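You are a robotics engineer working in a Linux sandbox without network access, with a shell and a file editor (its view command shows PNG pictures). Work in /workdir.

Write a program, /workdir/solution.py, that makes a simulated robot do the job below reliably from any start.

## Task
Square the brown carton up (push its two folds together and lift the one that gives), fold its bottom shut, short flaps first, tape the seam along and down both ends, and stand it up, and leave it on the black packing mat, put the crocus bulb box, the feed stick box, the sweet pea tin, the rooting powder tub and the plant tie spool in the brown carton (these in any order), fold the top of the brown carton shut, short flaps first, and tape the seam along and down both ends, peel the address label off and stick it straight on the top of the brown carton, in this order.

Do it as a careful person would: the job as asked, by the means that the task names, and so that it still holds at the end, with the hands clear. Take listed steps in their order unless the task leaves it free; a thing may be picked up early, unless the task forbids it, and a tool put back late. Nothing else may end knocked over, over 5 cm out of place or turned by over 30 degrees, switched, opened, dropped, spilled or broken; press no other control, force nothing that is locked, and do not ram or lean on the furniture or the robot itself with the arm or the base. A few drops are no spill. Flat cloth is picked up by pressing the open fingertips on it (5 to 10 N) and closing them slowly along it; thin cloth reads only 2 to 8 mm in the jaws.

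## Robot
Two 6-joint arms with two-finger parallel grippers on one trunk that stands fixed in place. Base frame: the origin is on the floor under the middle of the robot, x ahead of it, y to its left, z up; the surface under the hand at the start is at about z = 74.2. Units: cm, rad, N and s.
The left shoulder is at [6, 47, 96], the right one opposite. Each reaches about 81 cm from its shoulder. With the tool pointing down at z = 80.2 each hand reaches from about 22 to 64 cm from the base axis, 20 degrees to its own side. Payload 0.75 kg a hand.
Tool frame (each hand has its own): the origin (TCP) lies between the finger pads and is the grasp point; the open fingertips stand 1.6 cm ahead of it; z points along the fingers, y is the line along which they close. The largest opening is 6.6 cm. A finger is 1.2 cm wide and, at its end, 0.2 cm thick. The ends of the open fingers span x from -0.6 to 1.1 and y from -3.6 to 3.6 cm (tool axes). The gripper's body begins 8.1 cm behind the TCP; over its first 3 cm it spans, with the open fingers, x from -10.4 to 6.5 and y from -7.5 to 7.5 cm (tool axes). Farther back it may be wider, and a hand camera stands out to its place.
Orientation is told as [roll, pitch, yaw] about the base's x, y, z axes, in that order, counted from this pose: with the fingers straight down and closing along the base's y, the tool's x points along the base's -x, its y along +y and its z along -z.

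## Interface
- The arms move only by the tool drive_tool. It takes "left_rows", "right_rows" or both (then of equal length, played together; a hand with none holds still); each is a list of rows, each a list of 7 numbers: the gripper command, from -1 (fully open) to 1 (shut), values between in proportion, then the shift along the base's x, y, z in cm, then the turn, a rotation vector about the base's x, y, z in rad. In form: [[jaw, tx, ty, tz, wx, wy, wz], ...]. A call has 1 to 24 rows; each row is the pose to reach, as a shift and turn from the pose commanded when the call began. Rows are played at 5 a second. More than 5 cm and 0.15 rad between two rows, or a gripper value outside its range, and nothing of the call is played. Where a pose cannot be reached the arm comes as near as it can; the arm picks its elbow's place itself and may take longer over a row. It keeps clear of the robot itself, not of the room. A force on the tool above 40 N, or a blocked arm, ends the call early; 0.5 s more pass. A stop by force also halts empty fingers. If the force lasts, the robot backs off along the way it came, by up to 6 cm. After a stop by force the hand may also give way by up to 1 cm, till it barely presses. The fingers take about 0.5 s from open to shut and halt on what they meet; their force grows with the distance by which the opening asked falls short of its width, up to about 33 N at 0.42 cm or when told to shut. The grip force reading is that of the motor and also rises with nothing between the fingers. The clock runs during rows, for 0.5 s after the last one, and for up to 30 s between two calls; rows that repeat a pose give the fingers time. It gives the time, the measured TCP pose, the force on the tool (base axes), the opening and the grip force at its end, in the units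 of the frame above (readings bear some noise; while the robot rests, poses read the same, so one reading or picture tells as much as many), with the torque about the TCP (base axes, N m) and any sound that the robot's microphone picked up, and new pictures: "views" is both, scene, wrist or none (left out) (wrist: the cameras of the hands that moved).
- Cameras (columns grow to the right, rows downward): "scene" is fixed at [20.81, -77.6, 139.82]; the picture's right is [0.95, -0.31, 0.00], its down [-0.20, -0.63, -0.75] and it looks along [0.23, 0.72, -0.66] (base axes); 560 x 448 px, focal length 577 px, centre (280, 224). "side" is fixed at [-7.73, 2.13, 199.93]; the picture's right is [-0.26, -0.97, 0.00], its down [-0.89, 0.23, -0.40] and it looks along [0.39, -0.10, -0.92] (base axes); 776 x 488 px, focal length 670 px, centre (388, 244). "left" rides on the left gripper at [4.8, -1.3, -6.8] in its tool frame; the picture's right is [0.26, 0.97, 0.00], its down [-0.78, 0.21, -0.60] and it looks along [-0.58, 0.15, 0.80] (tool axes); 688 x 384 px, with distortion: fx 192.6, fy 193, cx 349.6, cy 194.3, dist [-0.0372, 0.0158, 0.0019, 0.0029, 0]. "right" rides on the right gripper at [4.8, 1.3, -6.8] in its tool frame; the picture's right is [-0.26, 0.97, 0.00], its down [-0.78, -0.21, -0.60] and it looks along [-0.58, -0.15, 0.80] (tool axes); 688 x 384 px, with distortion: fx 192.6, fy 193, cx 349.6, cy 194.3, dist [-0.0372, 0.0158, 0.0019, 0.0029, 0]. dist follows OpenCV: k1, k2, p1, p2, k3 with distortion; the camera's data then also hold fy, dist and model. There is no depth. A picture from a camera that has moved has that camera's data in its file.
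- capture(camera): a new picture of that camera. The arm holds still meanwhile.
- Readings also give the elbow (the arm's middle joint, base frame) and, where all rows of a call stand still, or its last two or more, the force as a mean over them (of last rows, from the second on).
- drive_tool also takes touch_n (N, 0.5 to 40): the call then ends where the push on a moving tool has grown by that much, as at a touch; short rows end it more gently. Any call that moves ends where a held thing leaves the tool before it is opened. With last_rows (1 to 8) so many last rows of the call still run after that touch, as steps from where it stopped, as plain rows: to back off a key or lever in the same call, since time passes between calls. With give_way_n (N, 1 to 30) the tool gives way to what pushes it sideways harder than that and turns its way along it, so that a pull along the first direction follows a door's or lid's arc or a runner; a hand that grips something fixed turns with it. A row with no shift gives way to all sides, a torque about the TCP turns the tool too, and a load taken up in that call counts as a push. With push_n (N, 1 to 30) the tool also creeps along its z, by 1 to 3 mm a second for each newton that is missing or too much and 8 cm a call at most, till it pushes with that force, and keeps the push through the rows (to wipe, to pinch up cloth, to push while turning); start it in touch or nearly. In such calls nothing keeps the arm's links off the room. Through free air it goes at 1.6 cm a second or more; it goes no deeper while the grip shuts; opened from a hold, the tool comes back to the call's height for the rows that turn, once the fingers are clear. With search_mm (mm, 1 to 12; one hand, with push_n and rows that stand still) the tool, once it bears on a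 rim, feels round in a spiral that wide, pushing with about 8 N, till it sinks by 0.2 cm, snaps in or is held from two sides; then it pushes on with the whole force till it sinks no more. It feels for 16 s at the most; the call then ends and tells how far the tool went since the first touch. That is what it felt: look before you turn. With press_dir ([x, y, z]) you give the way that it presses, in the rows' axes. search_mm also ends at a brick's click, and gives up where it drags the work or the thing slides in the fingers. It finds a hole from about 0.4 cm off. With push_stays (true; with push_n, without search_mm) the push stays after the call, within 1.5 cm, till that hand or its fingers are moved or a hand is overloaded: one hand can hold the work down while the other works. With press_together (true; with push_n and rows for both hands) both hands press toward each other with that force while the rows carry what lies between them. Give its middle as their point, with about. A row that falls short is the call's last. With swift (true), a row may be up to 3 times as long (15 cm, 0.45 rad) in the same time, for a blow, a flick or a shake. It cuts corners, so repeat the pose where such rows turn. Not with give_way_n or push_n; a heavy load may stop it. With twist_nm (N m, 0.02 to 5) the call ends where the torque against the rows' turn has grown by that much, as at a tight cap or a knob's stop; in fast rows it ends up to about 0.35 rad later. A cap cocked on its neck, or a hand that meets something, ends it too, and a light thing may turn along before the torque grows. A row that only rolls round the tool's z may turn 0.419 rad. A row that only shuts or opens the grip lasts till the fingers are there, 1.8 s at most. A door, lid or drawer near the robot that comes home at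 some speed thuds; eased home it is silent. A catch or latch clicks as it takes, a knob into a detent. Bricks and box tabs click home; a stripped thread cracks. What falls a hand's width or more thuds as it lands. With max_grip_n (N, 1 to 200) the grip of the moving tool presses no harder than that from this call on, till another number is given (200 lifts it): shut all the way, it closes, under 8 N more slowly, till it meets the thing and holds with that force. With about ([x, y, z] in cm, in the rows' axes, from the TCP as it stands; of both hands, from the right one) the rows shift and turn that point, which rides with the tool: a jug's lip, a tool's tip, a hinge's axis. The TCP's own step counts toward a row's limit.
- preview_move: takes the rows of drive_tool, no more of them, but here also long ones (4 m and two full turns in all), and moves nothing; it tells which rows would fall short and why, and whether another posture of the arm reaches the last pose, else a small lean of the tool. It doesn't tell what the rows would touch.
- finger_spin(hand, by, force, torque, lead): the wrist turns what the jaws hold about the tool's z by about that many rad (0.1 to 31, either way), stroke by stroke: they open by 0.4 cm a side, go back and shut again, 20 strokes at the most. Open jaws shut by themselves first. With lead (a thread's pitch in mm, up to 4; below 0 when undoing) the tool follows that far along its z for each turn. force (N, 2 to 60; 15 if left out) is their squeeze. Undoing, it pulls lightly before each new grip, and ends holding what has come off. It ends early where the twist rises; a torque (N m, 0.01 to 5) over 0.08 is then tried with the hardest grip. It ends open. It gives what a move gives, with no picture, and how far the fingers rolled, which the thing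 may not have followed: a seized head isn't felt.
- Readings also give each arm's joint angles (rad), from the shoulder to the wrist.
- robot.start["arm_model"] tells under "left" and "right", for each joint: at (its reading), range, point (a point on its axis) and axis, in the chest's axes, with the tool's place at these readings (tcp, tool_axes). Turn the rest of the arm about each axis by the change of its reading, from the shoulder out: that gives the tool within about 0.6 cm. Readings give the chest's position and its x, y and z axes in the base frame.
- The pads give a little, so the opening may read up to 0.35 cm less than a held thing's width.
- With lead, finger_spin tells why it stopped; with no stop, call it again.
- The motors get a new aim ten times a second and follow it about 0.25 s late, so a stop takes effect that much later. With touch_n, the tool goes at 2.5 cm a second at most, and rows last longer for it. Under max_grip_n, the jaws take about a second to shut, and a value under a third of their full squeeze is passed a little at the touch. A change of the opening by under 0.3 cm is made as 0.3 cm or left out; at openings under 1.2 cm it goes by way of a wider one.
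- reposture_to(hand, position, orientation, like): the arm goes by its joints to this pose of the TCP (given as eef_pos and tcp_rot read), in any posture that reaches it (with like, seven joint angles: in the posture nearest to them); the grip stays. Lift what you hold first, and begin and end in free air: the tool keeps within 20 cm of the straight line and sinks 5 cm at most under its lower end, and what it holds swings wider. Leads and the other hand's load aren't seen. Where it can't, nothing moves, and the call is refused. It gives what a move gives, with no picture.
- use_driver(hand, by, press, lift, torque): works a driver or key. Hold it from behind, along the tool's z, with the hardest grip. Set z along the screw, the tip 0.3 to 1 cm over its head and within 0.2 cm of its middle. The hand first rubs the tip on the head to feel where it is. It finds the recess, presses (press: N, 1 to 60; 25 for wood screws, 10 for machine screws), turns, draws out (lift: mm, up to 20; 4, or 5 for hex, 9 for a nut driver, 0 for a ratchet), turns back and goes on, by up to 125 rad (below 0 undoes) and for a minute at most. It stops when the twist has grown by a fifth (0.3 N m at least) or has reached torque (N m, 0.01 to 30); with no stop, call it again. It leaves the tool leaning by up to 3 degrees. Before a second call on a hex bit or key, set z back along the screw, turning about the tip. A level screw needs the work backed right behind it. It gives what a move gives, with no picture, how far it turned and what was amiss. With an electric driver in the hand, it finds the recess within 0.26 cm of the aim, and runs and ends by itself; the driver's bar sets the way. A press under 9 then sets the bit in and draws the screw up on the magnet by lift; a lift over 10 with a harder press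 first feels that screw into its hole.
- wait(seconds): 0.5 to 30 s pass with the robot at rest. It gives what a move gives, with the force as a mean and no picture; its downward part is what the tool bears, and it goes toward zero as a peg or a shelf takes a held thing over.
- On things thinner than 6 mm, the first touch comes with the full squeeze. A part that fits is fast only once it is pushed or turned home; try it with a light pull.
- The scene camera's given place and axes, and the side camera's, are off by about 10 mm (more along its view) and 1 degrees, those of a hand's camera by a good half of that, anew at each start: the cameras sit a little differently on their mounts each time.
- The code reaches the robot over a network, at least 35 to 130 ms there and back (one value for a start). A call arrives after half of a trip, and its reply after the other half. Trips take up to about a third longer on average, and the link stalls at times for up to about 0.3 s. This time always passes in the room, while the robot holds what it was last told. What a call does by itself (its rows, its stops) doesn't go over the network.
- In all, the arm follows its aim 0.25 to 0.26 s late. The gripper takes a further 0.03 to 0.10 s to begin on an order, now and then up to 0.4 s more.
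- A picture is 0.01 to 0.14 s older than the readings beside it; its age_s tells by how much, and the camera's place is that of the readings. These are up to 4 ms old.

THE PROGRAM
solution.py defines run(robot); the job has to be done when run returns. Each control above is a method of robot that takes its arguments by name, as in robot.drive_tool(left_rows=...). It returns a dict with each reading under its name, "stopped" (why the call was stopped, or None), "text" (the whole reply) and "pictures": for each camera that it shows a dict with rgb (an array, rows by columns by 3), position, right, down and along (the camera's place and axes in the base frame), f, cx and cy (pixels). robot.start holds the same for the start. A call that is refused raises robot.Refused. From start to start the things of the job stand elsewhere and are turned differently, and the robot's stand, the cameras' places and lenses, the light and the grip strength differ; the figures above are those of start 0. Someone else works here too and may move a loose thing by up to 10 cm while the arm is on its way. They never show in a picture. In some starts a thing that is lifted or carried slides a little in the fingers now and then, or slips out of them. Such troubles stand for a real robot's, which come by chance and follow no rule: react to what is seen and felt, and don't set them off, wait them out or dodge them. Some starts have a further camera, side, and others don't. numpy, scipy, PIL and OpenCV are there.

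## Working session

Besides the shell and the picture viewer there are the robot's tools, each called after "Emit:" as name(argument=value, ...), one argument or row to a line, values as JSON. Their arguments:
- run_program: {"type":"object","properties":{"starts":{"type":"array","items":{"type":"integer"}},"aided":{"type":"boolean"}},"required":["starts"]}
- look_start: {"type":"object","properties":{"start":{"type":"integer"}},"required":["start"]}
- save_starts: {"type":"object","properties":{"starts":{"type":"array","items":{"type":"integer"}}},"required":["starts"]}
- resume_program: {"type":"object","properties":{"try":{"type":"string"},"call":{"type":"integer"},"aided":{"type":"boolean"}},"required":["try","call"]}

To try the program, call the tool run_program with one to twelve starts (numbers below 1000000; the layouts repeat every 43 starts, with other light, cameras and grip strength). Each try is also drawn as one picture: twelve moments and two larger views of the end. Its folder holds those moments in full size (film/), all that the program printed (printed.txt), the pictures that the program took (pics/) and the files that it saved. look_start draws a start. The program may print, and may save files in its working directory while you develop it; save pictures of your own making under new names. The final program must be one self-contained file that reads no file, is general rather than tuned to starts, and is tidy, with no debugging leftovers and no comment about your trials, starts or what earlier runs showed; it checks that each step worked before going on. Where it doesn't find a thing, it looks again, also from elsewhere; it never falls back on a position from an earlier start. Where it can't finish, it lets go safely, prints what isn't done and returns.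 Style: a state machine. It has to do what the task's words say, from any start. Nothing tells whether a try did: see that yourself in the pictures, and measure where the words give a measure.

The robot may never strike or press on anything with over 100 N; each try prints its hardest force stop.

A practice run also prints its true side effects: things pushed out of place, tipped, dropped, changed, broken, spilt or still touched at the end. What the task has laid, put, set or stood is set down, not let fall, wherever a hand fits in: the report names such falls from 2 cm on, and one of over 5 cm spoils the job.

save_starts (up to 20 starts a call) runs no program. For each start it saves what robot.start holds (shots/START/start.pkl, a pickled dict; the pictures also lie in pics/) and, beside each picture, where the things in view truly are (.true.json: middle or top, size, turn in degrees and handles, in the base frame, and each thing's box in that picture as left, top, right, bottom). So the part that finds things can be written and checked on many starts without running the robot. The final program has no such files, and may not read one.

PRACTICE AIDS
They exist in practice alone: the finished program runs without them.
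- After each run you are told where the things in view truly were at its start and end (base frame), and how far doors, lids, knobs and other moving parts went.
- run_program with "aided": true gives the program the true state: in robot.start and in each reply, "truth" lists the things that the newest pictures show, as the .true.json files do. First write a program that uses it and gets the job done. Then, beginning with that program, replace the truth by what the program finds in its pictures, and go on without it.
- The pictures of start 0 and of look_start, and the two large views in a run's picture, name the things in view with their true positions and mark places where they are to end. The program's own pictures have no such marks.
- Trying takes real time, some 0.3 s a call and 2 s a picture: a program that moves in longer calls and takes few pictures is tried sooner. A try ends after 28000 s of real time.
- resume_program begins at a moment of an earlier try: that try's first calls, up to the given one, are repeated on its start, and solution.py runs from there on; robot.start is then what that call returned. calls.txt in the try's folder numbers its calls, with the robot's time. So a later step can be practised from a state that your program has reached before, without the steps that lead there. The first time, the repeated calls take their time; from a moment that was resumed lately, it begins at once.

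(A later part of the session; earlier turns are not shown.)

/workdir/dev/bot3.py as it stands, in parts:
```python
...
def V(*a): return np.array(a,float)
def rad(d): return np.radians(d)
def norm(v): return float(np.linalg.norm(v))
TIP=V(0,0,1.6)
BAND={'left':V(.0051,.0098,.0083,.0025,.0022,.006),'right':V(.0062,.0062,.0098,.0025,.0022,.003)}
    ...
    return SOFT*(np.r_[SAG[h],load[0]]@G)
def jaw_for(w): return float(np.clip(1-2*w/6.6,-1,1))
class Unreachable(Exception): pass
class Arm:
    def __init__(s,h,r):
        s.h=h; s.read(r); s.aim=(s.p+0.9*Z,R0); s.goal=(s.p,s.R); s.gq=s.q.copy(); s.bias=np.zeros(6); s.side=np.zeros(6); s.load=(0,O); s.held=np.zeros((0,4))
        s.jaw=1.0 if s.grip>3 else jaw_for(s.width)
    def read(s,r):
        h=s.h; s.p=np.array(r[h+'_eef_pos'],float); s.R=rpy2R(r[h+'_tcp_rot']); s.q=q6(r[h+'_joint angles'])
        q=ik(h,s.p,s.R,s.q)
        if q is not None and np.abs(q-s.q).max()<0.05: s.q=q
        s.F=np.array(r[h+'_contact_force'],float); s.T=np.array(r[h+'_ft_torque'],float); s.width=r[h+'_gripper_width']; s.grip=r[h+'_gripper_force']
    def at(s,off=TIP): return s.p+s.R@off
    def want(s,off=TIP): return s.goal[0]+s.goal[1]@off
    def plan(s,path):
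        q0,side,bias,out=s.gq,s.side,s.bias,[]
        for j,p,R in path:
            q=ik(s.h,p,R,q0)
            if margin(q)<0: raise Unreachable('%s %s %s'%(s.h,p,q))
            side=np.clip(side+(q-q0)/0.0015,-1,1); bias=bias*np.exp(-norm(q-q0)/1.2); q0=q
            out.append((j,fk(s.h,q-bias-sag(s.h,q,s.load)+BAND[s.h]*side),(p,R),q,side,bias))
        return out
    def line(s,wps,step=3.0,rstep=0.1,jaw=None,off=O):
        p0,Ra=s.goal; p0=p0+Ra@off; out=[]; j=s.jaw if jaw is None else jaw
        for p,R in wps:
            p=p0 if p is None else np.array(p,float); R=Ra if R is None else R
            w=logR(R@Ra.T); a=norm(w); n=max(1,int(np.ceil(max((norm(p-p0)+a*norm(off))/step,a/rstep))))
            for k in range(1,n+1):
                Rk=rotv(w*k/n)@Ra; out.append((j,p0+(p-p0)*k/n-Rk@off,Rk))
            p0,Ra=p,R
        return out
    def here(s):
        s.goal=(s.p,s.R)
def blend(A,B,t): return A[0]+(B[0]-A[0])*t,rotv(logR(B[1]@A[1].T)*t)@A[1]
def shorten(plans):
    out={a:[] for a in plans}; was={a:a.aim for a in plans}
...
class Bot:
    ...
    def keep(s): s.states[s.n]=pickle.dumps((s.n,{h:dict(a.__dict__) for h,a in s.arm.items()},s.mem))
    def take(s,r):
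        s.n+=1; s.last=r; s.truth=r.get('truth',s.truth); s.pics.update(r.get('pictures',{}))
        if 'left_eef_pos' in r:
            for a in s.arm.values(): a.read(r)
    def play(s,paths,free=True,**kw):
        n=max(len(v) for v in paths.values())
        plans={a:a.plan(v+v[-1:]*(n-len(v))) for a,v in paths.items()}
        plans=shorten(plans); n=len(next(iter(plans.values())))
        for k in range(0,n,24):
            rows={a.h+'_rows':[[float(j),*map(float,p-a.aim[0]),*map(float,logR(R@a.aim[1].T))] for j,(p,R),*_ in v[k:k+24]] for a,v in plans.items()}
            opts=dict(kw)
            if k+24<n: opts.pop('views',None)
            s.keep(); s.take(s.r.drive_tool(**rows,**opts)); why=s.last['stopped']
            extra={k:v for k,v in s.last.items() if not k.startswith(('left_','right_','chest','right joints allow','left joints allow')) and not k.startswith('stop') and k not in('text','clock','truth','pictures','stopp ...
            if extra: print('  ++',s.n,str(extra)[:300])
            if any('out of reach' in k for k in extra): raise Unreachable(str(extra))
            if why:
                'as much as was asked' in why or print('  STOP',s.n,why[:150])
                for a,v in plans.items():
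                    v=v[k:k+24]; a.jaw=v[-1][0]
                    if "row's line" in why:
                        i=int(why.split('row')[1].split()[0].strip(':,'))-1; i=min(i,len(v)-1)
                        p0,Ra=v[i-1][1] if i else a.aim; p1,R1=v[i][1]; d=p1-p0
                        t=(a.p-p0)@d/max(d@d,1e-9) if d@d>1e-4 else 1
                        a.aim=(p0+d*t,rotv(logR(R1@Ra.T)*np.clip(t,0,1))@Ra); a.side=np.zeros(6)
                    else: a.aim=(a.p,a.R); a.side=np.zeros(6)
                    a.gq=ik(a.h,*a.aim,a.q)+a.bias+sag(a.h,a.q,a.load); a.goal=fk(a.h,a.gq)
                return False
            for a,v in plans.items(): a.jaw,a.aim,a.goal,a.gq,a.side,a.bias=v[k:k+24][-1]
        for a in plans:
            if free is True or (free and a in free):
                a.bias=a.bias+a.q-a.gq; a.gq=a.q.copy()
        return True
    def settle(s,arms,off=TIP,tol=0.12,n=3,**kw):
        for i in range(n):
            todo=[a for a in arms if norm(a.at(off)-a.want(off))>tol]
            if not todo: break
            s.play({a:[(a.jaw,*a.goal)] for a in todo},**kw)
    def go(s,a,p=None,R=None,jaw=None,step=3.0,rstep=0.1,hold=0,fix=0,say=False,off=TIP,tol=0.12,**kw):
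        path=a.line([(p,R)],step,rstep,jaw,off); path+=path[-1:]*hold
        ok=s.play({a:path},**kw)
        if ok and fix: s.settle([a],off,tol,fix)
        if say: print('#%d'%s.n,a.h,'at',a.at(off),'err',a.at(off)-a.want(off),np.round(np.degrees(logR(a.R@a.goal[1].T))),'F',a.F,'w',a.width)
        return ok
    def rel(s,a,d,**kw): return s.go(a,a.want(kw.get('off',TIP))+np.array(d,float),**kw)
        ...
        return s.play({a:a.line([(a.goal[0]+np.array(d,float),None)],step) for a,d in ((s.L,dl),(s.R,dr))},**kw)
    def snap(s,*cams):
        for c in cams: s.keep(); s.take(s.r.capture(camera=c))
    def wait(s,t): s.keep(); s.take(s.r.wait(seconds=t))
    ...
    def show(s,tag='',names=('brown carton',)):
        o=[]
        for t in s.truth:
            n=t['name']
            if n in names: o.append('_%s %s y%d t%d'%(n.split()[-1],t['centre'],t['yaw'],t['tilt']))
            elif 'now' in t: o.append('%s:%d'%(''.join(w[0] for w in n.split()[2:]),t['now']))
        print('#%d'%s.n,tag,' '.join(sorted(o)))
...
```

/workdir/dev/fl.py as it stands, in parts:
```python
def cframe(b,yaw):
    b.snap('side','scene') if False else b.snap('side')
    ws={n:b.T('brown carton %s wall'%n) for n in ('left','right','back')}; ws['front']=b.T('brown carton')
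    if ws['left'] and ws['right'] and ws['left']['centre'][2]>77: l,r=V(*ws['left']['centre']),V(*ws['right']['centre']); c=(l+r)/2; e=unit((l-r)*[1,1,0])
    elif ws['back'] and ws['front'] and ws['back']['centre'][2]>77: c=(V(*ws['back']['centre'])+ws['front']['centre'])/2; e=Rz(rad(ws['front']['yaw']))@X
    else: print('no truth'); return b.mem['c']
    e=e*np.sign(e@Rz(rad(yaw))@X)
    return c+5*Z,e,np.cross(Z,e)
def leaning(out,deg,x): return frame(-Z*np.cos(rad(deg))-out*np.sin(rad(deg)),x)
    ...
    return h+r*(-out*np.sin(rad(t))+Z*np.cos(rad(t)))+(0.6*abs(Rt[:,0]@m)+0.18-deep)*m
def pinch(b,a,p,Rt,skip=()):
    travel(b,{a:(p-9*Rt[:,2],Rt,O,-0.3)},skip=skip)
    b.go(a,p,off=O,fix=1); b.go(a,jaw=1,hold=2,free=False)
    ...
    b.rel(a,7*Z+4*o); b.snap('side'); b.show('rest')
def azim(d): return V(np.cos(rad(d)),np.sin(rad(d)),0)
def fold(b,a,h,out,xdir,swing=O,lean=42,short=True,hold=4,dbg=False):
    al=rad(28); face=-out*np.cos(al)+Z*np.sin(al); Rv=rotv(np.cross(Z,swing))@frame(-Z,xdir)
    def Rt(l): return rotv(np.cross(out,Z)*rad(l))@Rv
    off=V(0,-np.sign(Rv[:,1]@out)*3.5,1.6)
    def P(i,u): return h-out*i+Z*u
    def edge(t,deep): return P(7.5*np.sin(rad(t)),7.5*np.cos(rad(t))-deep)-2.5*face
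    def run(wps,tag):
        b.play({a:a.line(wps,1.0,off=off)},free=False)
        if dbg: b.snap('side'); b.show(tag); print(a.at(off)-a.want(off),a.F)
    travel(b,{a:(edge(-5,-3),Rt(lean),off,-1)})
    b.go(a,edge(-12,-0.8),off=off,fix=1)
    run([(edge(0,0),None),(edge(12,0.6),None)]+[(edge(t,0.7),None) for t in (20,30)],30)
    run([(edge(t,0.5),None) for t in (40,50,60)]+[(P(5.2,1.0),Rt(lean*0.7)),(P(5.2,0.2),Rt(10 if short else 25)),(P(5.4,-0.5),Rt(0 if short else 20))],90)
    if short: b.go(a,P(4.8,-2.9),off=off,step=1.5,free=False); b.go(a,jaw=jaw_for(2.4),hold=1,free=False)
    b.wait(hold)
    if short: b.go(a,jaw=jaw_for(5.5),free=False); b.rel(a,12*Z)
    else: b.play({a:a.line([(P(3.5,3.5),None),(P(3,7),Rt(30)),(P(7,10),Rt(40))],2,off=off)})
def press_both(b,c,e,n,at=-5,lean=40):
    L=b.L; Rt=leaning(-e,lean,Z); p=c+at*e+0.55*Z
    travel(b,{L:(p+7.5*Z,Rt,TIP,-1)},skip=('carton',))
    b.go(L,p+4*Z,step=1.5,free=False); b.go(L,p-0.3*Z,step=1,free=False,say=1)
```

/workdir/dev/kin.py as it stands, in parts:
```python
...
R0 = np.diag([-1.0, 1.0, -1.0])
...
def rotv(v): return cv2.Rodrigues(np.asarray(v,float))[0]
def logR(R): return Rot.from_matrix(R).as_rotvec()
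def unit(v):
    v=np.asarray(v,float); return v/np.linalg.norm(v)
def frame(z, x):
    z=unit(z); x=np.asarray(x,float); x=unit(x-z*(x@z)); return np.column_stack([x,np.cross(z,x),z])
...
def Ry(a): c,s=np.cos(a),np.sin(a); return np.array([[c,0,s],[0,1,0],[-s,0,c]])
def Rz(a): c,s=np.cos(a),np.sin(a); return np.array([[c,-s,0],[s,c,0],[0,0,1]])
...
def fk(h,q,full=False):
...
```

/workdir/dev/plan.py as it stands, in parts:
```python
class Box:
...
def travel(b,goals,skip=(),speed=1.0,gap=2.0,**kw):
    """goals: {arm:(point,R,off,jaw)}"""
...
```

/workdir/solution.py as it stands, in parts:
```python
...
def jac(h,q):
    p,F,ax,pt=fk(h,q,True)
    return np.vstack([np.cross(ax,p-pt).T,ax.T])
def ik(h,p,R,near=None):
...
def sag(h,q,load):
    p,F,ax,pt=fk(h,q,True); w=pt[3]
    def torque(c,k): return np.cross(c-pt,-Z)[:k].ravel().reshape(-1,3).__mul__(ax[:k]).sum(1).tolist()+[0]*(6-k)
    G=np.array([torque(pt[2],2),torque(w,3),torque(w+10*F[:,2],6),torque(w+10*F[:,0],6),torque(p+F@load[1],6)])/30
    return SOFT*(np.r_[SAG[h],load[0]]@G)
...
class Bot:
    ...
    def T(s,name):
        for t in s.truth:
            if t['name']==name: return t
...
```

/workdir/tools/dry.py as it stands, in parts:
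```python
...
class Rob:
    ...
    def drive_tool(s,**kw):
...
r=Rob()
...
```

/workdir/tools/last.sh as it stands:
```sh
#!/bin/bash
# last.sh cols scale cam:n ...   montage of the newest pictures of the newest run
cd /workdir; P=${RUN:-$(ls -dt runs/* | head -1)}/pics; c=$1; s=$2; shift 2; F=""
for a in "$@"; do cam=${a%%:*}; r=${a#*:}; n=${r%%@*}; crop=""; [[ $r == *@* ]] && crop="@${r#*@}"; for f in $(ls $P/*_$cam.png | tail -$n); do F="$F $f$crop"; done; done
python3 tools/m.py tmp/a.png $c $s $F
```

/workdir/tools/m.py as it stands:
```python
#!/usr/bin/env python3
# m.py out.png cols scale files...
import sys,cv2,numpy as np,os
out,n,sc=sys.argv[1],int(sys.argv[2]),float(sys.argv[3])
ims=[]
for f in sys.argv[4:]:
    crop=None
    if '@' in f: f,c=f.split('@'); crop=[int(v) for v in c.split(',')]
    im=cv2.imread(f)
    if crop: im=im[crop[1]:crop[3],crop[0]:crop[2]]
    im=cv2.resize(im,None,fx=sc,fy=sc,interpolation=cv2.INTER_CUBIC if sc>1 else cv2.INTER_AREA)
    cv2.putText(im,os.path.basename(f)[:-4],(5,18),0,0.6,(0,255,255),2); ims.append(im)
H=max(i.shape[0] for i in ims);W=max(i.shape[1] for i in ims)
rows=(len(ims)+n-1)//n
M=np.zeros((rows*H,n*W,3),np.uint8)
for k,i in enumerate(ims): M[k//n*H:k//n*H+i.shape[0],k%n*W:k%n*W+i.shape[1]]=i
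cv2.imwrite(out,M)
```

Emit:
resume_program(
  try="049_start21",
  call=93,
  aided=true,
)

```text
start 21: the program ran to its end; ended at 208 s after 52 calls; force stops 0; side effects: none; picture: runs/052_start21/film.png
truly, at the start (base frame, cm): brown carton middle [38.5, 0.5, 74.4], turned -90.0 degrees; black packing mat top [38.5, -7.0, 74.2], turned 90.0 degrees; crocus bulb box middle [33.4, 27.2, 76.0], turned -89.0 degrees; brown carton inside top [34.0, 0.5, 82.0], turned -90.0 degrees; feed stick box middle [42.5, 24.8, 75.2], turned -70.0 degrees; sweet pea tin middle [54.4, 19.2, 75.1], turned -37.0 degrees; rooting powder tub middle [56.6, 27.4, 76.0], turned -85.0 degrees; plant tie spool middle [56.5, 3.4, 76.0], turned 29.0 degrees; address label middle [61.5, -17.0, 81.5], turned -90.0 degrees; hanging planter middle [57.0, 41.0, 121.1], turned 90.0 degrees; brown carton front bottom flap middle [29.6, 0.5, 74.4], turned to 0.0 degrees (shut 90.0, open 0.0); brown carton back bottom flap middle [29.6, -14.5, 75.3], turned to 0.0 degrees (shut 90.0, open 0.0); brown carton left wall middle [38.5, 4.0, 75.0], turned to 2.0 degrees (shut 90.0, open 0.0); brown carton left bottom flap middle [30.0, 4.0, 75.0], turned to 0.0 degrees (shut 90.0, open 0.0); brown carton back wall middle [38.5, -14.5, 75.3], turned to 178.0 degrees (shut 90.0, open 0.0); brown carton left top flap middle [47.0, 4.0, 75.0], turned to 0.0 degrees (shut 90.0, open 0.0)
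truly, at the end (base frame, cm): brown carton middle [43.8, -7.0, 86.8], turned 130.0 degrees; crocus bulb box middle [33.4, 27.2, 76.0], turned -89.0 degrees; brown carton inside top [37.9, -12.0, 91.3], turned 130.0 degrees; feed stick box middle [42.5, 24.8, 75.2], turned -70.0 degrees; sweet pea tin middle [54.4, 19.2, 75.1], turned -37.0 degrees; rooting powder tub middle [56.6, 27.4, 76.0], turned -85.0 degrees; plant tie spool middle [56.5, 3.4, 76.0], turned 29.0 degrees; address label middle [61.5, -17.0, 81.5], turned -90.0 degrees; brown carton back bottom flap middle [34.1, -15.1, 94.5], turned to 47.1 degrees (shut 90.0, open 0.0); brown carton front bottom flap middle [42.2, -8.3, 95.2], turned to 31.6 degrees (shut 90.0, open 0.0); brown carton right bottom flap middle [33.1, -6.3, 91.7], turned to 87.1 degrees (shut 90.0, open 0.0); brown carton left bottom flap middle [42.6, -17.6, 91.5], turned to 90.2 degrees (shut 90.0, open 0.0); brown carton back wall middle [31.9, -16.9, 86.8], turned to 90.1 degrees (shut 90.0, open 0.0); brown carton right wall middle [30.7, -3.4, 86.8], turned to 89.9 degrees (shut 90.0, open 0.0); brown carton left wall middle [45.0, -20.6, 86.8], turned to 89.9 degrees (shut 90.0, open 0.0); brown carton back top flap middle [32.0, -16.8, 78.0], turned to 0.9 degrees (shut 90.0, open 0.0)
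truly, parts that move: brown carton front bottom flap turns from 90 (shut) to 0 (open) degrees: 0 at the start, 0 to 58.8 on the way, 31.6 at the end; brown carton back bottom flap turns from 90 (shut) to 0 (open) degrees: 0 at the start, -4.2 to 83.4 on the way, 47.1 at the end; brown carton left wall turns from 90 (shut) to 0 (open) degrees: 2 at the start, 2 to 91.2 on the way, 89.9 at the end; brown carton left bottom flap turns from 90 (shut) to 0 (open) degrees: 0 at the start, 0 to 153.3 on the way, 90.2 at the end; brown carton back wall turns from 90 (shut) to 0 (open) degrees: 178 at the start, 88.8 to 178 on the way, 90.1 at the end; brown carton left top flap turns from 90 (shut) to 0 (open) degrees: 0 at the start, 0 to 0 on the way, -0 at the end; brown carton right bottom flap turns from 90 (shut) to 0 (open) degrees: 70.4 at the start, 70.4 to 147.6 on the way, 87.1 at the end; brown carton right wall turns from 90 (shut) to 0 (open) degrees: 87.9 at the start, 87.3 to 91.2 on the way, 89.9 at the end
#98 squeezed _carton [43.5, -5.1, 86.8] y135 t90 bbf:0 btf:0 bw:92 fbf:0 lbf:71 rbf:147 rtf:0 rw:87
1.94 5.9 [-0.21  0.3   0.73]
#102 rest _carton [43.1, -4.7, 86.8] y135 t90 bbf:0 bw:92 fbf:0 lbf:71 rbf:101 rtf:0 rw:87
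  STOP 105 stopped in row 2 (right hand): the held thing left the tool; the commanded pose is now the measured one
#106 squeezed _carton [44.0, -5.5, 86.8] y129 t90 bbf:-1 bw:89 fbf:0 ftf:0 lbf:153 ltf:0 lw:90 rbf:87
1.9 4.3 [0.26 0.24 0.85]
#110 rest _carton [44.6, -6.4, 86.8] y129 t90 bbf:-1 bw:89 fbf:0 lbf:90 ltf:0 lw:90 rbf:87
[ 38.65 -11.25  91.8 ] [ 0.63 -0.78 -0.  ]
#116 0 _carton [44.6, -6.4, 86.8] y129 t90 bbf:-1 bw:89 fbf:3 lbf:90 lw:90 rbf:87 rw:90
[0.39 0.01 1.37] [6.4 5.3 4.2]
#118 12 _carton [43.7, -7.0, 86.8] y129 t90 bbf:-1 bw:90 fbf:6 lbf:90 lw:90 rbf:87 rw:90
[0.42 0.13 1.53] [7.2 6.6 5.4]
#120 30 _carton [42.7, -7.8, 86.8] y129 t90 bbf:-1 bw:90 fbf:12 lbf:90 lw:90 rbf:87 rw:90
[0.58 0.23 2.27] [5.9 4.2 8.2]
#122 60 _carton [43.5, -7.2, 86.8] y129 t90 bbf:-1 bw:90 fbf:43 ftf:7 lbf:90 lw:90 rbf:87 rw:90
[0.54 0.1  2.62] [ 1.9  0.4 10.3]
#124 90 _carton [43.4, -7.2, 86.8] y130 t90 bbf:-1 bw:90 fbf:57 ftf:2 lbf:90 lw:89 rbf:87 rw:89
[0.71 0.66 2.58] [-4.2 -4.  10. ]
[ 37.25 -12.35  91.8 ] [ 0.64 -0.77 -0.  ]
#128  _carton [43.2, -7.5, 86.8] y130 t90 bbf:-1 bw:90 fbf:31 lbf:90 ltf:0 lw:89
#134 0 _carton [43.4, -7.3, 86.8] y130 t90 bbf:3 btf:0 bw:90 fbf:31 lbf:90 lw:89 rbf:87 rw:89
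[-0.63 -0.46  2.15] [  2.4 -11.9   7.3]
#136 12 _carton [43.7, -7.1, 86.8] y130 t90 bbf:9 btf:-1 bw:91 fbf:31 lbf:90 lw:89 rbf:87 rw:89
[-1.04 -0.76  2.27] [  2.2 -12.1   8.6]
#138 30 _carton [44.1, -6.8, 86.8] y130 t90 bbf:16 btf:-2 bw:91 fbf:31 lbf:90 lw:88 rbf:87 rw:88
[-1.64 -1.14  2.91] [-0.5 -8.9 10.8]
#140 60 _carton [43.8, -7.0, 86.8] y130 t90 bbf:55 btf:0 bw:90 fbf:31 lbf:90 lw:89 rbf:87 rw:89
[-0.27 -0.46  2.13] [-2.2  1.5  5.7]
#142 90 _carton [43.7, -7.1, 86.8] y130 t90 bbf:82 btf:0 bw:88 fbf:31 lbf:90 lw:91 rbf:89 rw:91
[ 0.06 -0.69  2.08] [-4.   6.7  5.5]
[ 37.85 -12.    91.8 ] [ 0.64 -0.77  0.  ]
#145  _carton [43.8, -7.0, 86.8] y130 t90 bbf:47 btf:0 bw:90 fbf:31 lbf:90 lw:89 rbf:87 rw:89
```

```bash
cd /workdir; cat > tools/stiff.py <<'E'
import sys,pickle,glob,importlib.util,numpy as np
spec=importlib.util.spec_from_file_location('sol','/workdir/solution.py'); S=importlib.util.module_from_spec(spec); spec.loader.exec_module(S)
D={'left':[],'right':[]}
for f in sorted(glob.glob('/workdir/runs/0[45]*/states.pkl')):
    if int(f.split('/')[-2][:3])<42: continue
    for n,s in pickle.load(open(f,'rb')).items():
        n,arms,mem=pickle.loads(s)
        for h,a in arms.items():
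            qa=S.ik(h,*a['aim'],a['q'])
            if qa is None: continue
            J=S.jac(h,a['q']); tau=J[:3].T@a['F']/100+J[3:].T@a['T']
            D[h].append(np.r_[a['q']-qa,tau,a['q']-qa+S.sag(h,a['q'],a['load']),a['q']])
for h in D:
    A=np.array(D[h]); print(h,len(A))
    for j in range(6):
        d,t=A[:,j],A[:,6+j]
        G=np.array([S.sag(h,q,(0,S.O)) for q in A[:,18:]])[:,j]
        M=np.c_[d,G,np.ones(len(d))]; k=np.linalg.lstsq(M,t,rcond=None)[0]
        print(j,'kp,g,c',k,'res %.3f'%np.std(t-M@k),'range d',np.round([d.min(),d.max()],3),'tau',np.round([t.min(),t.max()],2))
E
python3 tools/stiff.py
```

```text
left 324
0 kp,g,c [68.36  0.   -0.14] res 0.345 range d [-0.07  0.03] tau [-5.2   2.18]
1 kp,g,c [ 166.67 -159.15   -0.67] res 1.274 range d [-0.05  0.05] tau [-18.23   2.36]
2 kp,g,c [ 184.77 -102.37   -0.34] res 0.828 range d [-0.05  0.03] tau [-11.45   5.85]
3 kp,g,c [29.14  8.8  -0.04] res 0.250 range d [-0.03  0.01] tau [-1.69  0.9 ]
4 kp,g,c [  76.31 -111.05    0.37] res 0.896 range d [-0.01  0.02] tau [-2.74  3.11]
5 kp,g,c [  5.77 -73.51   0.04] res 0.057 range d [-0.02  0.01] tau [-0.33  0.15]
right 324
0 kp,g,c [48.39  0.   -0.05] res 0.531 range d [-0.06  0.02] tau [-4.15  1.74]
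1 kp,g,c [ 130.49 -182.35    0.16] res 1.661 range d [-0.03  0.05] tau [-8.93  2.7 ]
2 kp,g,c [ 84.36 -42.18  -0.62] res 1.619 range d [-0.06  0.05] tau [-5.87  3.68]
3 kp,g,c [ 15.   -50.32  -0.05] res 0.370 range d [-0.05  0.01] tau [-1.62  1.26]
4 kp,g,c [-20.98 -10.22   0.05] res 1.040 range d [-0.05  0.07] tau [-2.35  2.72]
5 kp,g,c [2.2  3.04 0.  ] res 0.083 range d [-0.03  0.04] tau [-0.33  0.17]
```

```bash
cd /workdir; cat > tools/dq.py <<'E'
import sys,pickle,glob,importlib.util,numpy as np
spec=importlib.util.spec_from_file_location('sol','/workdir/solution.py'); S=importlib.util.module_from_spec(spec); spec.loader.exec_module(S)
St=pickle.load(open(glob.glob('/workdir/runs/%s*/states.pkl'%sys.argv[1])[0],'rb')); h=sys.argv[2]
for n in map(int,sys.argv[3:]):
    a=pickle.loads(St[n])[1][h]; qa=S.ik(h,*a['aim'],a['q']); J=S.jac(h,a['q']); tau=J[:3].T@a['F']/100+J[3:].T@a['T']
    print(n,'q',a['q'],'dq',np.round(1000*(a['q']-qa)),'vs goal',np.round(1000*(a['q']-a['gq'])),'tau',tau,'F',a['F'],a['T'])
E
python3 tools/dq.py 052 right 96 97 104 112 113 114 116 118 120 122 124 126; python3 tools/dq.py 052 left 131 132 134 136 138 140 142; python3 tools/dq.py 051 left 132 133 134
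```

```text
96 q [ 1.08  0.44  1.47 -0.06  1.04  0.35] dq [ -4.  -4.   1.   8.   1. -18.] vs goal [  4. -20.   3.   3.  -5.  -5.] tau [-0.35 -2.68 -1.92 -0.33 -0.26 -0.08] F [1.2 0.5 5.5] [-0.18 -0.04  0.05]
97 q [ 1.08  0.45  1.47 -0.06  1.04  0.35] dq [ -2.  -1.   3.   8.  -4. -15.] vs goal [  5. -17.   5.   3. -10.  -2.] tau [ 0.03 -2.47 -1.27 -0.01 -0.05  0.02] F [-0.7 -1.1  4.8] [ 0.12 -0.05 -0.01]
104 q [ 0.62  0.39  1.57  0.02  1.   -0.15] dq [-2. -2. -8.  1.  7. -4.] vs goal [ 7. -9. -5. -3.  3.  1.] tau [-0.13 -3.1  -2.63  0.06 -0.47  0.  ] F [2.3 1.3 6.7] [-0.1   0.29  0.02]
112 q [ 0.84  0.49  1.04 -0.16  0.89  1.79] dq [  3.  29. -49. -32.  59.  19.] vs goal [0. 0. 0. 0. 0. 0.] tau [-0.37  0.44  2.85  0.02  2.17 -0.05] F [-8.2 -9.4 -2.8] [ 0.04 -0.05  0.07]
113 q [ 0.84  0.41  1.28 -0.16  0.75  1.82] dq [ 17.  49. -61. -37.  66.  27.] vs goal [0. 0. 0. 0. 0. 0.] tau [ 0.81 -0.24 -2.65 -0.05 -1.84 -0.11] F [6.5 8.5 1.5] [-0.07 -0.07  0.06]
114 q [ 0.83  0.4   1.3  -0.16  0.72  1.81] dq [ 16.  47. -51. -40.  58.  42.] vs goal [0. 0. 0. 0. 0. 0.] tau [ 0.59  0.74 -1.43  0.12 -1.25  0.06] F [ 5.   6.7 -0.4] [ 0.05 -0.02 -0.06]
116 q [ 0.84  0.35  1.41 -0.2   0.63  1.84] dq [  1.  28. -56. -47.  50.  34.] vs goal [ -1. -15. -10. -16.  -2.   3.] tau [-0.41 -1.88 -3.35 -0.33 -1.63 -0.12] F [6.4 5.3 4.2] [-0.11  0.05  0.12]
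118 q [ 0.85  0.3   1.49 -0.21  0.6   1.86] dq [  2.  25. -54. -47.  45.  35.] vs goal [  0. -16. -13. -19.  -3.   7.] tau [-0.29 -2.29 -4.12 -0.36 -1.87 -0.12] F [7.2 6.6 5.4] [-0.22  0.11  0.06]
120 q [ 0.85  0.23  1.61 -0.25  0.54  1.9 ] dq [  0.  12. -56. -47.  41.  36.] vs goal [ -0. -26. -19. -23.  -3.  12.] tau [-0.62 -3.98 -4.9  -0.5  -1.9  -0.15] F [5.9 4.2 8.2] [-0.15  0.07  0.14]
122 q [ 0.86  0.17  1.75 -0.31  0.47  1.98] dq [ -1.  -3. -50. -48.  49.  36.] vs goal [  0. -37. -19. -28.  11.  17.] tau [-0.56 -4.95 -4.26 -0.45 -1.06 -0.13] F [ 1.9  0.4 10.3] [-0.38  0.24  0.03]
124 q [ 0.84  0.4   1.39 -0.09  0.97  1.77] dq [ 15.  -6. -44. -38.  38.  33.] vs goal [  6. -22. -45. -21.  20.  17.] tau [ 0.1  -5.24 -2.07 -0.01  0.51  0.06] F [-4.2 -4.  10. ] [-0.13  0.15 -0.07]
126 q [ 0.88  0.1   1.59 -0.21  0.79  1.88] dq [  6.  40. -54. -33.  61.  24.] vs goal [0. 0. 0. 0. 0. 0.] tau [-0.43 -0.05 -2.41 -0.3  -1.49 -0.05] F [6.6 5.8 2. ] [-0.07  0.05  0.04]
131 q [ 1.21  0.73  0.8   0.3   0.86 -2.73] dq [  5.  44.  -4. -10.   5.   1.] vs goal [0. 0. 0. 0. 0. 0.] tau [-0.33 -0.61 -2.91  0.2  -2.47  0.07] F [  5.  -15.    2.5] [0.13 0.08 0.02]
132 q [ 1.21  0.72  0.81  0.32  0.85 -2.74] dq [ 4. 46.  2. -0. -0. -7.] vs goal [0. 0. 0. 0. 0. 0.] tau [-0.3   0.4  -1.92  0.06 -2.02  0.03] F [  4.1 -12.5   0.5] [-0.04 -0.04  0.09]
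134 q [ 1.2   0.67  0.92  0.36  0.76 -2.8 ] dq [ 17.  18.  -2.  -2. -12.  -5.] vs goal [ 12. -26.  -4.  -1. -13.   1.] tau [ 0.81 -3.84 -4.51  0.43 -2.21 -0.04] F [  2.4 -11.9   7.3] [ 0.41 -0.06  0.03]
136 q [ 1.18  0.65  0.96  0.4   0.75 -2.85] dq [ 24.  19.  -6.   2. -14.  -3.] vs goal [ 19. -25.  -8.   3. -15.   1.] tau [ 1.05 -4.75 -5.21  0.59 -2.42 -0.03] F [  2.2 -12.1   8.6] [ 0.35 -0.09  0.07]
138 q [ 1.15  0.62  1.02  0.46  0.72 -2.94] dq [ 33.  12. -11.   8. -11.  -4.] vs goal [ 29. -32. -14.  10. -13.  -1.] tau [ 2.18 -6.25 -5.49  0.9  -1.83  0.  ] F [-0.5 -8.9 10.8] [ 0.52 -0.06  0.09]
140 q [ 1.08  0.62  1.11  0.53  0.68 -3.05] dq [12.  6. -5. -3. -6.  1.] vs goal [  8. -26.  -8.  -0.  -7.   3.] tau [ 0.83 -3.66 -1.9   0.28 -0.16 -0.01] F [-2.2  1.5  5.7] [ 0.22 -0.12  0.13]
142 q [ 1.14  0.67  1.09  0.2   0.67 -2.89] dq [ -2.   1.   8.   8. -15. -20.] vs goal [  4. -20. -12.   5. -16.  -9.] tau [ 0.81 -3.58 -0.76 -0.02  0.51 -0.2 ] F [-4.   6.7  5.5] [ 0.11 -0.17 -0.09]
132 q [ 1.16  0.46  1.24 -0.24  0.77 -2.76] dq [ -7.  39.   3.   6.  -1. -10.] vs goal [0. 0. 0. 0. 0. 0.] tau [ 0.68  0.11 -2.7  -0.03 -1.96 -0.04] F [  4.6 -11.6   1.1] [ 0.13  0.07 -0.03]
133 q [ 1.17  0.46  1.3  -0.29  0.68 -2.71] dq [ -4.  -1. -15.  -2.   1.  -8.] vs goal [  3. -20. -18.  -8.   0.   1.] tau [-0.61 -7.   -5.37 -0.66 -1.54 -0.05] F [ 1.9 -2.  12. ] [ 0.28 -0.03  0.11]
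134 q [ 1.17  0.46  1.34 -0.34  0.56 -2.65] dq [ -0. -47. -47.  -7.  -8. -10.] vs goal [  7. -65. -50. -13.  -9.  -1.] tau [  0.14 -18.23 -11.45  -1.    -2.74  -0.08] F [-2.6  4.2 29.9] [0.52 0.07 0.16]
```

```bash
cd /workdir; python3 - <<'E'
s=open('dev/bot3.py').read()
s=s.replace("def jaw_for","KP=V(86,265,227,70,75,15)\ndef jaw_for")
s=s.replace("""class Arm:
""","""class Arm:
    force=O; point=TIP; lost=False
""")
s=s.replace("""    def plan(s,path):
        q0,side,bias,out=s.gq,s.side,s.bias,[]
        for j,p,R in path:
""","""    def plan(s,path):
        q0,side,bias,out,F=s.gq,s.side,s.bias,[],s.force
        for j,p,R,*f in path:
            F=f[0] if f else F
""")
s=s.replace("""            out.append((j,fk(s.h,q-bias-sag(s.h,q,s.load)+BAND[s.h]*side),(p,R),q,side,bias))""",
"""            press=jac(s.h,q).T@np.r_[F,np.cross(R@s.point,F)]/100/KP
            out.append((j,fk(s.h,q-bias-sag(s.h,q,s.load)+BAND[s.h]*side+press),(p,R),q,side,bias,F))""")
a=s.index("    def line(s,wps"); b=s.index("    def here(s)")
s=s[:a]+'''    def line(s,wps,step=3.0,rstep=0.1,jaw=None,off=O):
        p0,Ra=s.goal; p0=p0+Ra@off; out=[]; j=s.jaw if jaw is None else jaw; F0=s.force
        for p,R,*f in wps:
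            p=p0 if p is None else np.array(p,float); R=Ra if R is None else R; F=f[0] if f else F0
            w=logR(R@Ra.T); a=norm(w); n=max(1,int(np.ceil(max((norm(p-p0)+a*norm(off))/step,a/rstep,norm(F-F0)/4))))
            for k in range(1,n+1):
                Rk=rotv(w*k/n)@Ra; out.append((j,p0+(p-p0)*k/n-Rk@off,Rk,F0+(F-F0)*k/n))
            p0,Ra,F0=p,R,F
        return out
    def felt(s):
        t=KP*(s.q-s.gq); J=jac(s.h,s.q); Jp=J[:3]+np.cross(J[3:].T,s.R@s.point).T; w=1/(KP*BAND[s.h])
        return s.force-np.linalg.lstsq(Jp.T*w[:,None]/100,t*w,rcond=None)[0]
'''+s[b:]
s=s.replace("a.jaw,a.aim,a.goal,a.gq,a.side,a.bias=v[k:k+24][-1]","a.jaw,a.aim,a.goal,a.gq,a.side,a.bias,a.force=v[k:k+24][-1]")
s=s.replace("a.goal=fk(a.h,a.gq)\n","a.goal=fk(a.h,a.gq); a.force=O; a.lost=True\n")
s=s.replace("""            if free is True or (free and a in free):
""","""            if (free is True or (free and a in free)) and a.lost:
                a.aim=fk(a.h,ik(a.h,*a.aim,a.q)+a.q-a.gq); a.gq=a.q.copy(); a.lost=False
            elif free is True or (free and a in free):
""")
s=s.replace("    def snap(s,","""    def jaws(s,want,rows=1,**kw):
        s.keep(); s.take(s.r.drive_tool(**{a.h+'_rows':[[float(j),0,0,0,0,0,0]]*rows for a,j in want.items()},**kw))
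        for a,j in want.items(): a.jaw=j
        if s.last['stopped']: print('  STOP',s.n,s.last['stopped'])
    def snap(s,""")
s=s.replace("""off=TIP,tol=0.12,**kw):
        path=a.line([(p,R)],step""","""off=TIP,tol=0.12,F=None,**kw):
        path=a.line([(p,R,a.force if F is None else F)],step""")
open('dev/bot3.py','w').write(s)
s=open('dev/fl.py').read()
s=s[:s.index("def pinch(")]+'''def azim(d): return V(np.cos(rad(d)),np.sin(rad(d)),0)
def fold(b,a,h,out,xdir,swing=O,lean=42,short=True,hold=3,dbg=False):
    al=rad(28); face=-out*np.cos(al)+Z*np.sin(al); Rv=rotv(np.cross(Z,swing))@frame(-Z,xdir); N=7 if short else 13
    def Rt(l): return rotv(np.cross(out,Z)*rad(l))@Rv
    off=V(0,-np.sign(Rv[:,1]@out)*3.5,1.6)
    def P(i,u): return h-out*i+Z*u
    def edge(t,f,up=0): return P(7.5*np.sin(rad(t)),7.5*np.cos(rad(t))+up)-2.5*face,None,-N*f*(Z+0.2*out)
    def run(wps,tag):
        b.play({a:a.line(wps,1.0,off=off)},free=False)
        if dbg: b.snap('side'); b.show(tag); print(a.at(off)-a.want(off),a.felt())
    travel(b,{a:(edge(-5,0,3)[0],Rt(lean),off,-1)})
    b.go(a,edge(0,0,1)[0],off=off,fix=1)
    run([edge(0,0),edge(2,0.8),edge(12,1)],12); run([edge(20,1),edge(30,0.8)],30)
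    run([edge(t,0.6) for t in (40,50,60)],60)
    run([(P(5.4,1.5),Rt(lean*0.7),-N*0.7*Z),(P(5.4,0.7),Rt(10 if short else 25)),(P(5.4,0.1),Rt(0 if short else 20))],90)
    if short:
        b.play({a:a.line([(P(4.2,-3.0),rotv(np.cross(Z,xdir)*rad(10))@Rv)],1.5,off=off)},free=False); b.jaws({a:jaw_for(2.1)})
        if dbg: b.snap('side'); b.show('squeezed')
    b.wait(hold)
    if short: b.jaws({a:jaw_for(5.5)}); b.rel(a,12*Z,F=O)
    else: b.play({a:a.line([(P(3.5,3.5),None,O),(P(3,7),Rt(30)),(P(7,10),Rt(40))],2,off=off)})
def press_both(b,c,e,n,at=-5,lean=40,N=18):
    L=b.L; Rt=leaning(-e,lean,Z); p=c+at*e+0.55*Z
    travel(b,{L:(p+8*Z,Rt,TIP,-1)},skip=('carton',))
    b.go(L,p+5*Z,step=1.5,free=False); b.go(L,p,F=-N*Z,step=1,free=False,say=1); print(L.felt())
'''
open('dev/fl.py','w').write(s)
E
cat > dev/e31.py <<'E'
def main(b):
    L,R=b.L,b.R; b.mem['c']=(V(38.6,-10.85,91.8),Rz(rad(-45))@X,Rz(rad(-45))@Y)
    c,e,n=b.mem['c']=cframe(b,-45)
    fold(b,R,c+11.15*e,e,-n); fold(b,R,c-11.15*e,-e,-n)
    c,e,n=b.mem['c']=cframe(b,-45); print(c,e); b.show()
    fold(b,R,c+7.7*n+0.35*Z,n,-e,short=False,dbg=True)
    travel(b,{R:(V(38,-36,104),R0,O,-1)})
    c,e,n=b.mem['c']=cframe(b,-45); print(c,e); b.show()
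    fold(b,L,c-7.7*n-2*e+0.35*Z,-n,e,swing=-e*rad(35),lean=33,short=False,dbg=True)
    c,e,n=b.mem['c']=cframe(b,-45); print(c,e); b.show()
    press_both(b,c,e,n); b.snap('side','scene','left'); b.show()
E
./mk -r 046 54 dev/sq.py dev/fl.py dev/e31.py; python3 tools/dry.py
```

```text
ok t=88
```

Emit:
resume_program(
  try="046_start21",
  call=54,
  aided=true,
)

```text
start 21: the program ran to its end; ended at 180 s after 61 calls; force stops 0; side effects: sw carton back bottom is still touched; sw carton front bottom is still touched; picture: runs/053_start21/film.png
truly, at the start (base frame, cm): brown carton middle [38.5, 0.5, 74.4], turned -90.0 degrees; black packing mat top [38.5, -7.0, 74.2], turned 90.0 degrees; crocus bulb box middle [33.4, 27.2, 76.0], turned -89.0 degrees; brown carton inside top [34.0, 0.5, 82.0], turned -90.0 degrees; feed stick box middle [42.5, 24.8, 75.2], turned -70.0 degrees; sweet pea tin middle [54.4, 19.2, 75.1], turned -37.0 degrees; rooting powder tub middle [56.6, 27.4, 76.0], turned -85.0 degrees; plant tie spool middle [56.5, 3.4, 76.0], turned 29.0 degrees; address label middle [61.5, -17.0, 81.5], turned -90.0 degrees; hanging planter middle [57.0, 41.0, 121.1], turned 90.0 degrees; brown carton front bottom flap middle [29.6, 0.5, 74.4], turned to 0.0 degrees (shut 90.0, open 0.0); brown carton back bottom flap middle [29.6, -14.5, 75.3], turned to 0.0 degrees (shut 90.0, open 0.0); brown carton left wall middle [38.5, 4.0, 75.0], turned to 2.0 degrees (shut 90.0, open 0.0); brown carton left bottom flap middle [30.0, 4.0, 75.0], turned to 0.0 degrees (shut 90.0, open 0.0); brown carton back wall middle [38.5, -14.5, 75.3], turned to 178.0 degrees (shut 90.0, open 0.0); brown carton left top flap middle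 [47.0, 4.0, 75.0], turned to 0.0 degrees (shut 90.0, open 0.0)
truly, at the end (base frame, cm): brown carton middle [43.4, -4.8, 86.8], turned 134.0 degrees; crocus bulb box middle [33.4, 27.2, 76.0], turned -89.0 degrees; brown carton inside top [37.9, -10.1, 91.3], turned 134.0 degrees; feed stick box middle [42.5, 24.8, 75.2], turned -70.0 degrees; sweet pea tin middle [54.4, 19.2, 75.1], turned -37.0 degrees; rooting powder tub middle [56.6, 27.4, 76.0], turned -85.0 degrees; plant tie spool middle [56.5, 3.4, 76.0], turned 29.0 degrees; address label middle [61.5, -17.0, 81.5], turned -90.0 degrees; brown carton right bottom flap middle [32.4, -4.7, 91.5], turned to 90.2 degrees (shut 90.0, open 0.0); brown carton front bottom flap middle [40.6, -7.4, 92.1], turned to 87.6 degrees (shut 90.0, open 0.0); brown carton back bottom flap middle [34.6, -12.3, 91.9], turned to 90.3 degrees (shut 90.0, open 0.0); brown carton right wall middle [29.8, -1.9, 86.8], turned to 87.4 degrees (shut 90.0, open 0.0); brown carton back wall middle [31.9, -15.0, 86.8], turned to 92.6 degrees (shut 90.0, open 0.0); brown carton left bottom flap middle [42.9, -15.1, 91.5], turned to 90.1 degrees (shut 90.0, open 0.0); brown carton right top flap middle [29.9, -1.8, 78.3], turned to -0.0 degrees (shut 90.0, open 0.0); brown carton front top flap middle [43.4, -4.7, 78.0], turned to -1.1 degrees (shut 90.0, open 0.0)
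truly, parts that move: brown carton front bottom flap turns from 90 (shut) to 0 (open) degrees: 0 at the start, 0 to 90.3 on the way, 87.6 at the end; brown carton back bottom flap turns from 90 (shut) to 0 (open) degrees: 0 at the start, -0.8 to 90.3 on the way, 90.3 at the end; brown carton left wall turns from 90 (shut) to 0 (open) degrees: 2 at the start, 2 to 89 on the way, 87.4 at the end; brown carton left bottom flap turns from 90 (shut) to 0 (open) degrees: 0 at the start, 0 to 153.8 on the way, 90.1 at the end; brown carton back wall turns from 90 (shut) to 0 (open) degrees: 178 at the start, 91 to 178 on the way, 92.6 at the end; brown carton left top flap turns from 90 (shut) to 0 (open) degrees: 0 at the start, 0 to 0 on the way, 0 at the end; brown carton right bottom flap turns from 90 (shut) to 0 (open) degrees: -0 at the start, -0 to 151.1 on the way, 90.2 at the end; brown carton right wall turns from 90 (shut) to 0 (open) degrees: 88 at the start, 87.4 to 88.5 on the way, 87.4 at the end
  STOP 63 stopped in row 1 (right hand): the held thing left the tool; the commanded pose is now the measured one
[ 37.45 -10.2   91.8 ] [ 0.71 -0.71 -0.  ]
#79  _carton [43.1, -5.0, 86.8] y135 t90 bbf:0 bw:92 fbf:0 lbf:89 rbf:89 rw:87
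#84 12 _carton [43.0, -5.2, 86.8] y135 t90 bbf:0 fbf:10 lbf:89 lw:87 rbf:89 rw:87
[-0.27 -0.36 -0.03] [  1.7    5.39 -17.12]
#86 30 _carton [42.8, -5.3, 86.8] y135 t90 bbf:0 bw:92 fbf:25 lbf:89 lw:87 rbf:89 rw:87
[-0.17 -0.27  0.26] [  5.49   8.51 -14.56]
#88 60 _carton [43.4, -4.7, 86.8] y135 t90 bbf:0 bw:92 fbf:63 lbf:89 lw:87 rbf:89 rw:87
[-0.25 -0.34 -0.4 ] [ 2.86  6.56 -8.96]
#90 90 _carton [43.3, -4.9, 86.8] y135 t90 bbf:0 bw:92 fbf:90 lbf:90 lw:87 rbf:90 rw:87
[-0.23 -0.05 -0.34] [ 1.78  2.2  -6.89]
[37.8 -9.9 91.8] [ 0.69 -0.72 -0.  ]
#94  _carton [43.5, -4.7, 86.8] y134 t90 bbf:0 bw:92 fbf:50 lbf:90 lw:87
#100 12 _carton [43.8, -4.5, 86.8] y134 t90 bbf:14 bw:92 fbf:50 lbf:90 lw:87 rbf:89 rw:87
[0.69 0.46 0.72] [  0.79  -1.3  -12.4 ]
#102 30 _carton [43.6, -4.6, 86.8] y134 t90 bbf:38 bw:92 fbf:50 lbf:90 lw:87 rbf:89 rw:87
[1.02 0.74 0.18] [ 1.82 -7.55 -8.04]
#104 60 _carton [43.5, -4.7, 86.8] y134 t90 bbf:67 bw:92 fbf:50 lbf:90 lw:87 rbf:89 rw:87
[ 0.64  0.38 -0.02] [ 0.09 -0.69 -6.02]
#106 90 _carton [43.8, -4.4, 86.8] y134 t90 bbf:90 btf:-1 bw:92 fbf:50 lbf:90 rbf:90 rw:87
[-0.18 -0.28  0.36] [  1.    -1.62 -10.26]
[37.9  -9.65 91.8 ] [ 0.7  -0.72  0.  ]
#109  _carton [43.6, -4.5, 86.8] y134 t90 bbf:50 bw:92 fbf:50 lbf:90 lw:87 rbf:89 rw:87
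#112 left at [34.12 -6.07 92.65] err [-0.3  -0.01  0.3 ] [ 0. -0. -0.] F [-2.3  3.3 24.4] w 6.5
[  5.14  -9.72 -29.26]
#115  _carton [43.4, -4.8, 86.8] y134 t90 bbf:90 bw:92 fbf:87 lbf:90 rbf:90 rtf:0 rw:87
```

```bash
cd /workdir; cat > dev/gun.py <<'E'
def gunR(th,travel=-X):
    gx=-np.sin(rad(th))*travel-np.cos(rad(th))*Z; gy=np.sin(rad(th))*Z-np.cos(rad(th))*travel
    return np.column_stack([gx,gy,np.cross(gx,gy)])
G2T=np.diag([-1.0,1.0,-1.0])
def gstate(b):
    t=b.T('red tape gun'); return t and (t['centre'],t['yaw'],t['tilt'],t['handles'])
def takegun(b,gxg=-18.6):
    R=b.R; t=b.T('red tape gun') or dict(centre=[42.9,-35.8],yaw=5)
    Rg=Rz(rad(t['yaw'])); roller=V(*t['centre'][:2],76.9)+Rg@V(14.15,-5.05,0)
    g=roller+Rg@V(gxg,3.36,-0.9)
    travel(b,{R:(g+12*Z,Rg@G2T,O,-0.3)}); b.go(R,g+3*Z,off=O,fix=1); b.go(R,g,off=O,step=1,fix=1)
    b.jaws({R:1},2)
    off=R.R.T@(roller-R.p); foot=off+V(0,0,2.9); b.mem['off']=off; b.mem['gun']=(roller,Rg)
    R1=gunR(50); w=logR(R1@Rg.T); path=[]
    for s in np.linspace(0,0.75,16)[1:]:
        Rk=rotv(w*s)@Rg; low=1.2*np.sqrt(1-Rk[2,2]**2)
        path.append((V(*roller[:2],74.0+low+0.15),Rk@G2T))
    R.load=(0.003,V(-8.6,0.6,-0.9))
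    b.play({R:R.line(path,off=foot)},free=False)
    R.load=(0.005,V(-8.6,0.6,-0.9))
    b.go(R,V(*roller[:2],82),R1@G2T,off=foot,say=1)
    R.held=np.array([[-18.6,-3.36,-.9,3.2],[-15,-1,-.9,3.5],[-8.1,2.3,-.9,6.2],[4.9,0,-.9,2.5],[9,0,-.9,2]]); R.point=off
    return off
def look(b,a,target,frm,up=Z,jaw=-1):
    d=unit(np.array(target)-frm); R=frame(d,up); R=R@Ry(rad(17))
    b.go(a,frm-R@V(4.8,-1.3 if a.h=='left' else 1.3,-6.8),R,off=O,jaw=jaw)
E
cat > dev/e32.py <<'E'
def main(b):
    L,R=b.L,b.R
    c,e,n=b.mem['c']=cframe(b,-45); print(c,e)
    b.world['carton']=Box(c-8.6*Z,(23,16,18.3),np.column_stack([e,n,Z]))
    off=takegun(b); b.snap('scene')
    travel(b,{R:(c+15.5*e-4*Z,gunR(-10,-e)@G2T,off,None)}); b.settle([R],off); b.snap('scene','side','right','left'); print(gstate(b),R.at(off),[t['name'] for t in b.truth])
E
./mk -r 053 115 dev/sq.py dev/fl.py dev/gun.py dev/e32.py; python3 tools/dry.py
```

```text
ok t=18
```

Emit:
resume_program(
  try="053_start21",
  call=115,
  aided=true,
)

```text
start 21: the program ran to its end; ended at 198 s after 16 calls; force stops 0; side effects: sw carton back bottom is still touched; sw carton front bottom is still touched; sw gun is still touched; picture: runs/054_start21/film.png
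truly, at the start (base frame, cm): brown carton middle [38.5, 0.5, 74.4], turned -90.0 degrees; black packing mat top [38.5, -7.0, 74.2], turned 90.0 degrees; crocus bulb box middle [33.4, 27.2, 76.0], turned -89.0 degrees; brown carton inside top [34.0, 0.5, 82.0], turned -90.0 degrees; feed stick box middle [42.5, 24.8, 75.2], turned -70.0 degrees; sweet pea tin middle [54.4, 19.2, 75.1], turned -37.0 degrees; rooting powder tub middle [56.6, 27.4, 76.0], turned -85.0 degrees; plant tie spool middle [56.5, 3.4, 76.0], turned 29.0 degrees; address label middle [61.5, -17.0, 81.5], turned -90.0 degrees; hanging planter middle [57.0, 41.0, 121.1], turned 90.0 degrees; brown carton front bottom flap middle [29.6, 0.5, 74.4], turned to 0.0 degrees (shut 90.0, open 0.0); brown carton back bottom flap middle [29.6, -14.5, 75.3], turned to 0.0 degrees (shut 90.0, open 0.0); brown carton left wall middle [38.5, 4.0, 75.0], turned to 2.0 degrees (shut 90.0, open 0.0); brown carton left bottom flap middle [30.0, 4.0, 75.0], turned to 0.0 degrees (shut 90.0, open 0.0); brown carton back wall middle [38.5, -14.5, 75.3], turned to 178.0 degrees (shut 90.0, open 0.0); brown carton left top flap middle [47.0, 4.0, 75.0], turned to 0.0 degrees (shut 90.0, open 0.0)
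truly, at the end (base frame, cm): brown carton middle [43.4, -4.8, 86.8], turned 134.0 degrees; crocus bulb box middle [33.4, 27.2, 76.0], turned -89.0 degrees; brown carton inside top [37.9, -10.1, 91.3], turned 134.0 degrees; feed stick box middle [42.5, 24.8, 75.2], turned -70.0 degrees; sweet pea tin middle [54.4, 19.2, 75.1], turned -37.0 degrees; rooting powder tub middle [56.6, 27.4, 76.0], turned -85.0 degrees; plant tie spool middle [56.5, 3.4, 76.0], turned 29.0 degrees; address label middle [61.5, -17.0, 81.5], turned -90.0 degrees; brown carton right bottom flap middle [32.4, -4.7, 91.5], turned to 90.2 degrees (shut 90.0, open 0.0); red tape gun middle [53.1, -26.0, 100.4], turned 134.0 degrees; brown carton front bottom flap middle [40.6, -7.5, 92.0], turned to 87.8 degrees (shut 90.0, open 0.0); brown carton back bottom flap middle [34.7, -12.4, 91.9], turned to 90.3 degrees (shut 90.0, open 0.0); brown carton right wall middle [29.8, -1.9, 86.8], turned to 87.5 degrees (shut 90.0, open 0.0); brown carton back wall middle [31.9, -15.0, 86.8], turned to 92.5 degrees (shut 90.0, open 0.0); brown carton left bottom flap middle [42.9, -15.1, 91.5], turned to 90.1 degrees (shut 90.0, open 0.0); brown carton right top flap middle [29.9, -1.9, 78.3], turned to -0.0 degrees (shut 90.0, open 0.0)
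truly, parts that move: brown carton front bottom flap turns from 90 (shut) to 0 (open) degrees: 0 at the start, 0 to 90.3 on the way, 87.8 at the end; brown carton back bottom flap turns from 90 (shut) to 0 (open) degrees: 0 at the start, -0.8 to 90.3 on the way, 90.3 at the end; brown carton left wall turns from 90 (shut) to 0 (open) degrees: 2 at the start, 2 to 89 on the way, 87.4 at the end; brown carton left bottom flap turns from 90 (shut) to 0 (open) degrees: 0 at the start, 0 to 153.8 on the way, 90.1 at the end; brown carton back wall turns from 90 (shut) to 0 (open) degrees: 178 at the start, 91 to 178 on the way, 92.5 at the end; brown carton left top flap turns from 90 (shut) to 0 (open) degrees: 0 at the start, 0 to 0 on the way, 0 at the end; brown carton right bottom flap turns from 90 (shut) to 0 (open) degrees: -0 at the start, -0 to 151.1 on the way, 90.2 at the end; brown carton right wall turns from 90 (shut) to 0 (open) degrees: 88 at the start, 87.4 to 88.5 on the way, 87.5 at the end
[37.65 -9.9  91.8 ] [ 0.69 -0.72 -0.  ]
#124 right at [ 57.46 -39.56  81.74] err [ 0.02  0.04 -0.26] [-0.  1. -0.] F [-1.3  0.7 -7.2] w 2.17
([53.1, -26.0, 100.4], 134.0, 90, [[53.3, -26.2, 109.9]]) [ 48.42 -21.02  87.83] ['brown carton', 'crocus bulb box', 'brown carton inside', 'feed stick box', 'sweet pea tin', 'rooting powder tub', 'plant tie spool', 'address label', 'brown carton right bottom flap', 'red tape gun', 'brown carton front bottom flap', 'brown carton back bottom flap', 'brown carton right wall', 'brown carton back wall', 'brown carton left bottom flap', 'brown carton right top flap']
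```

```bash
cd /workdir; tools/last.sh 2 1.2 scene:1 side:1@200,0,776,448 right:1 left:1
```

```text
(no output)
```

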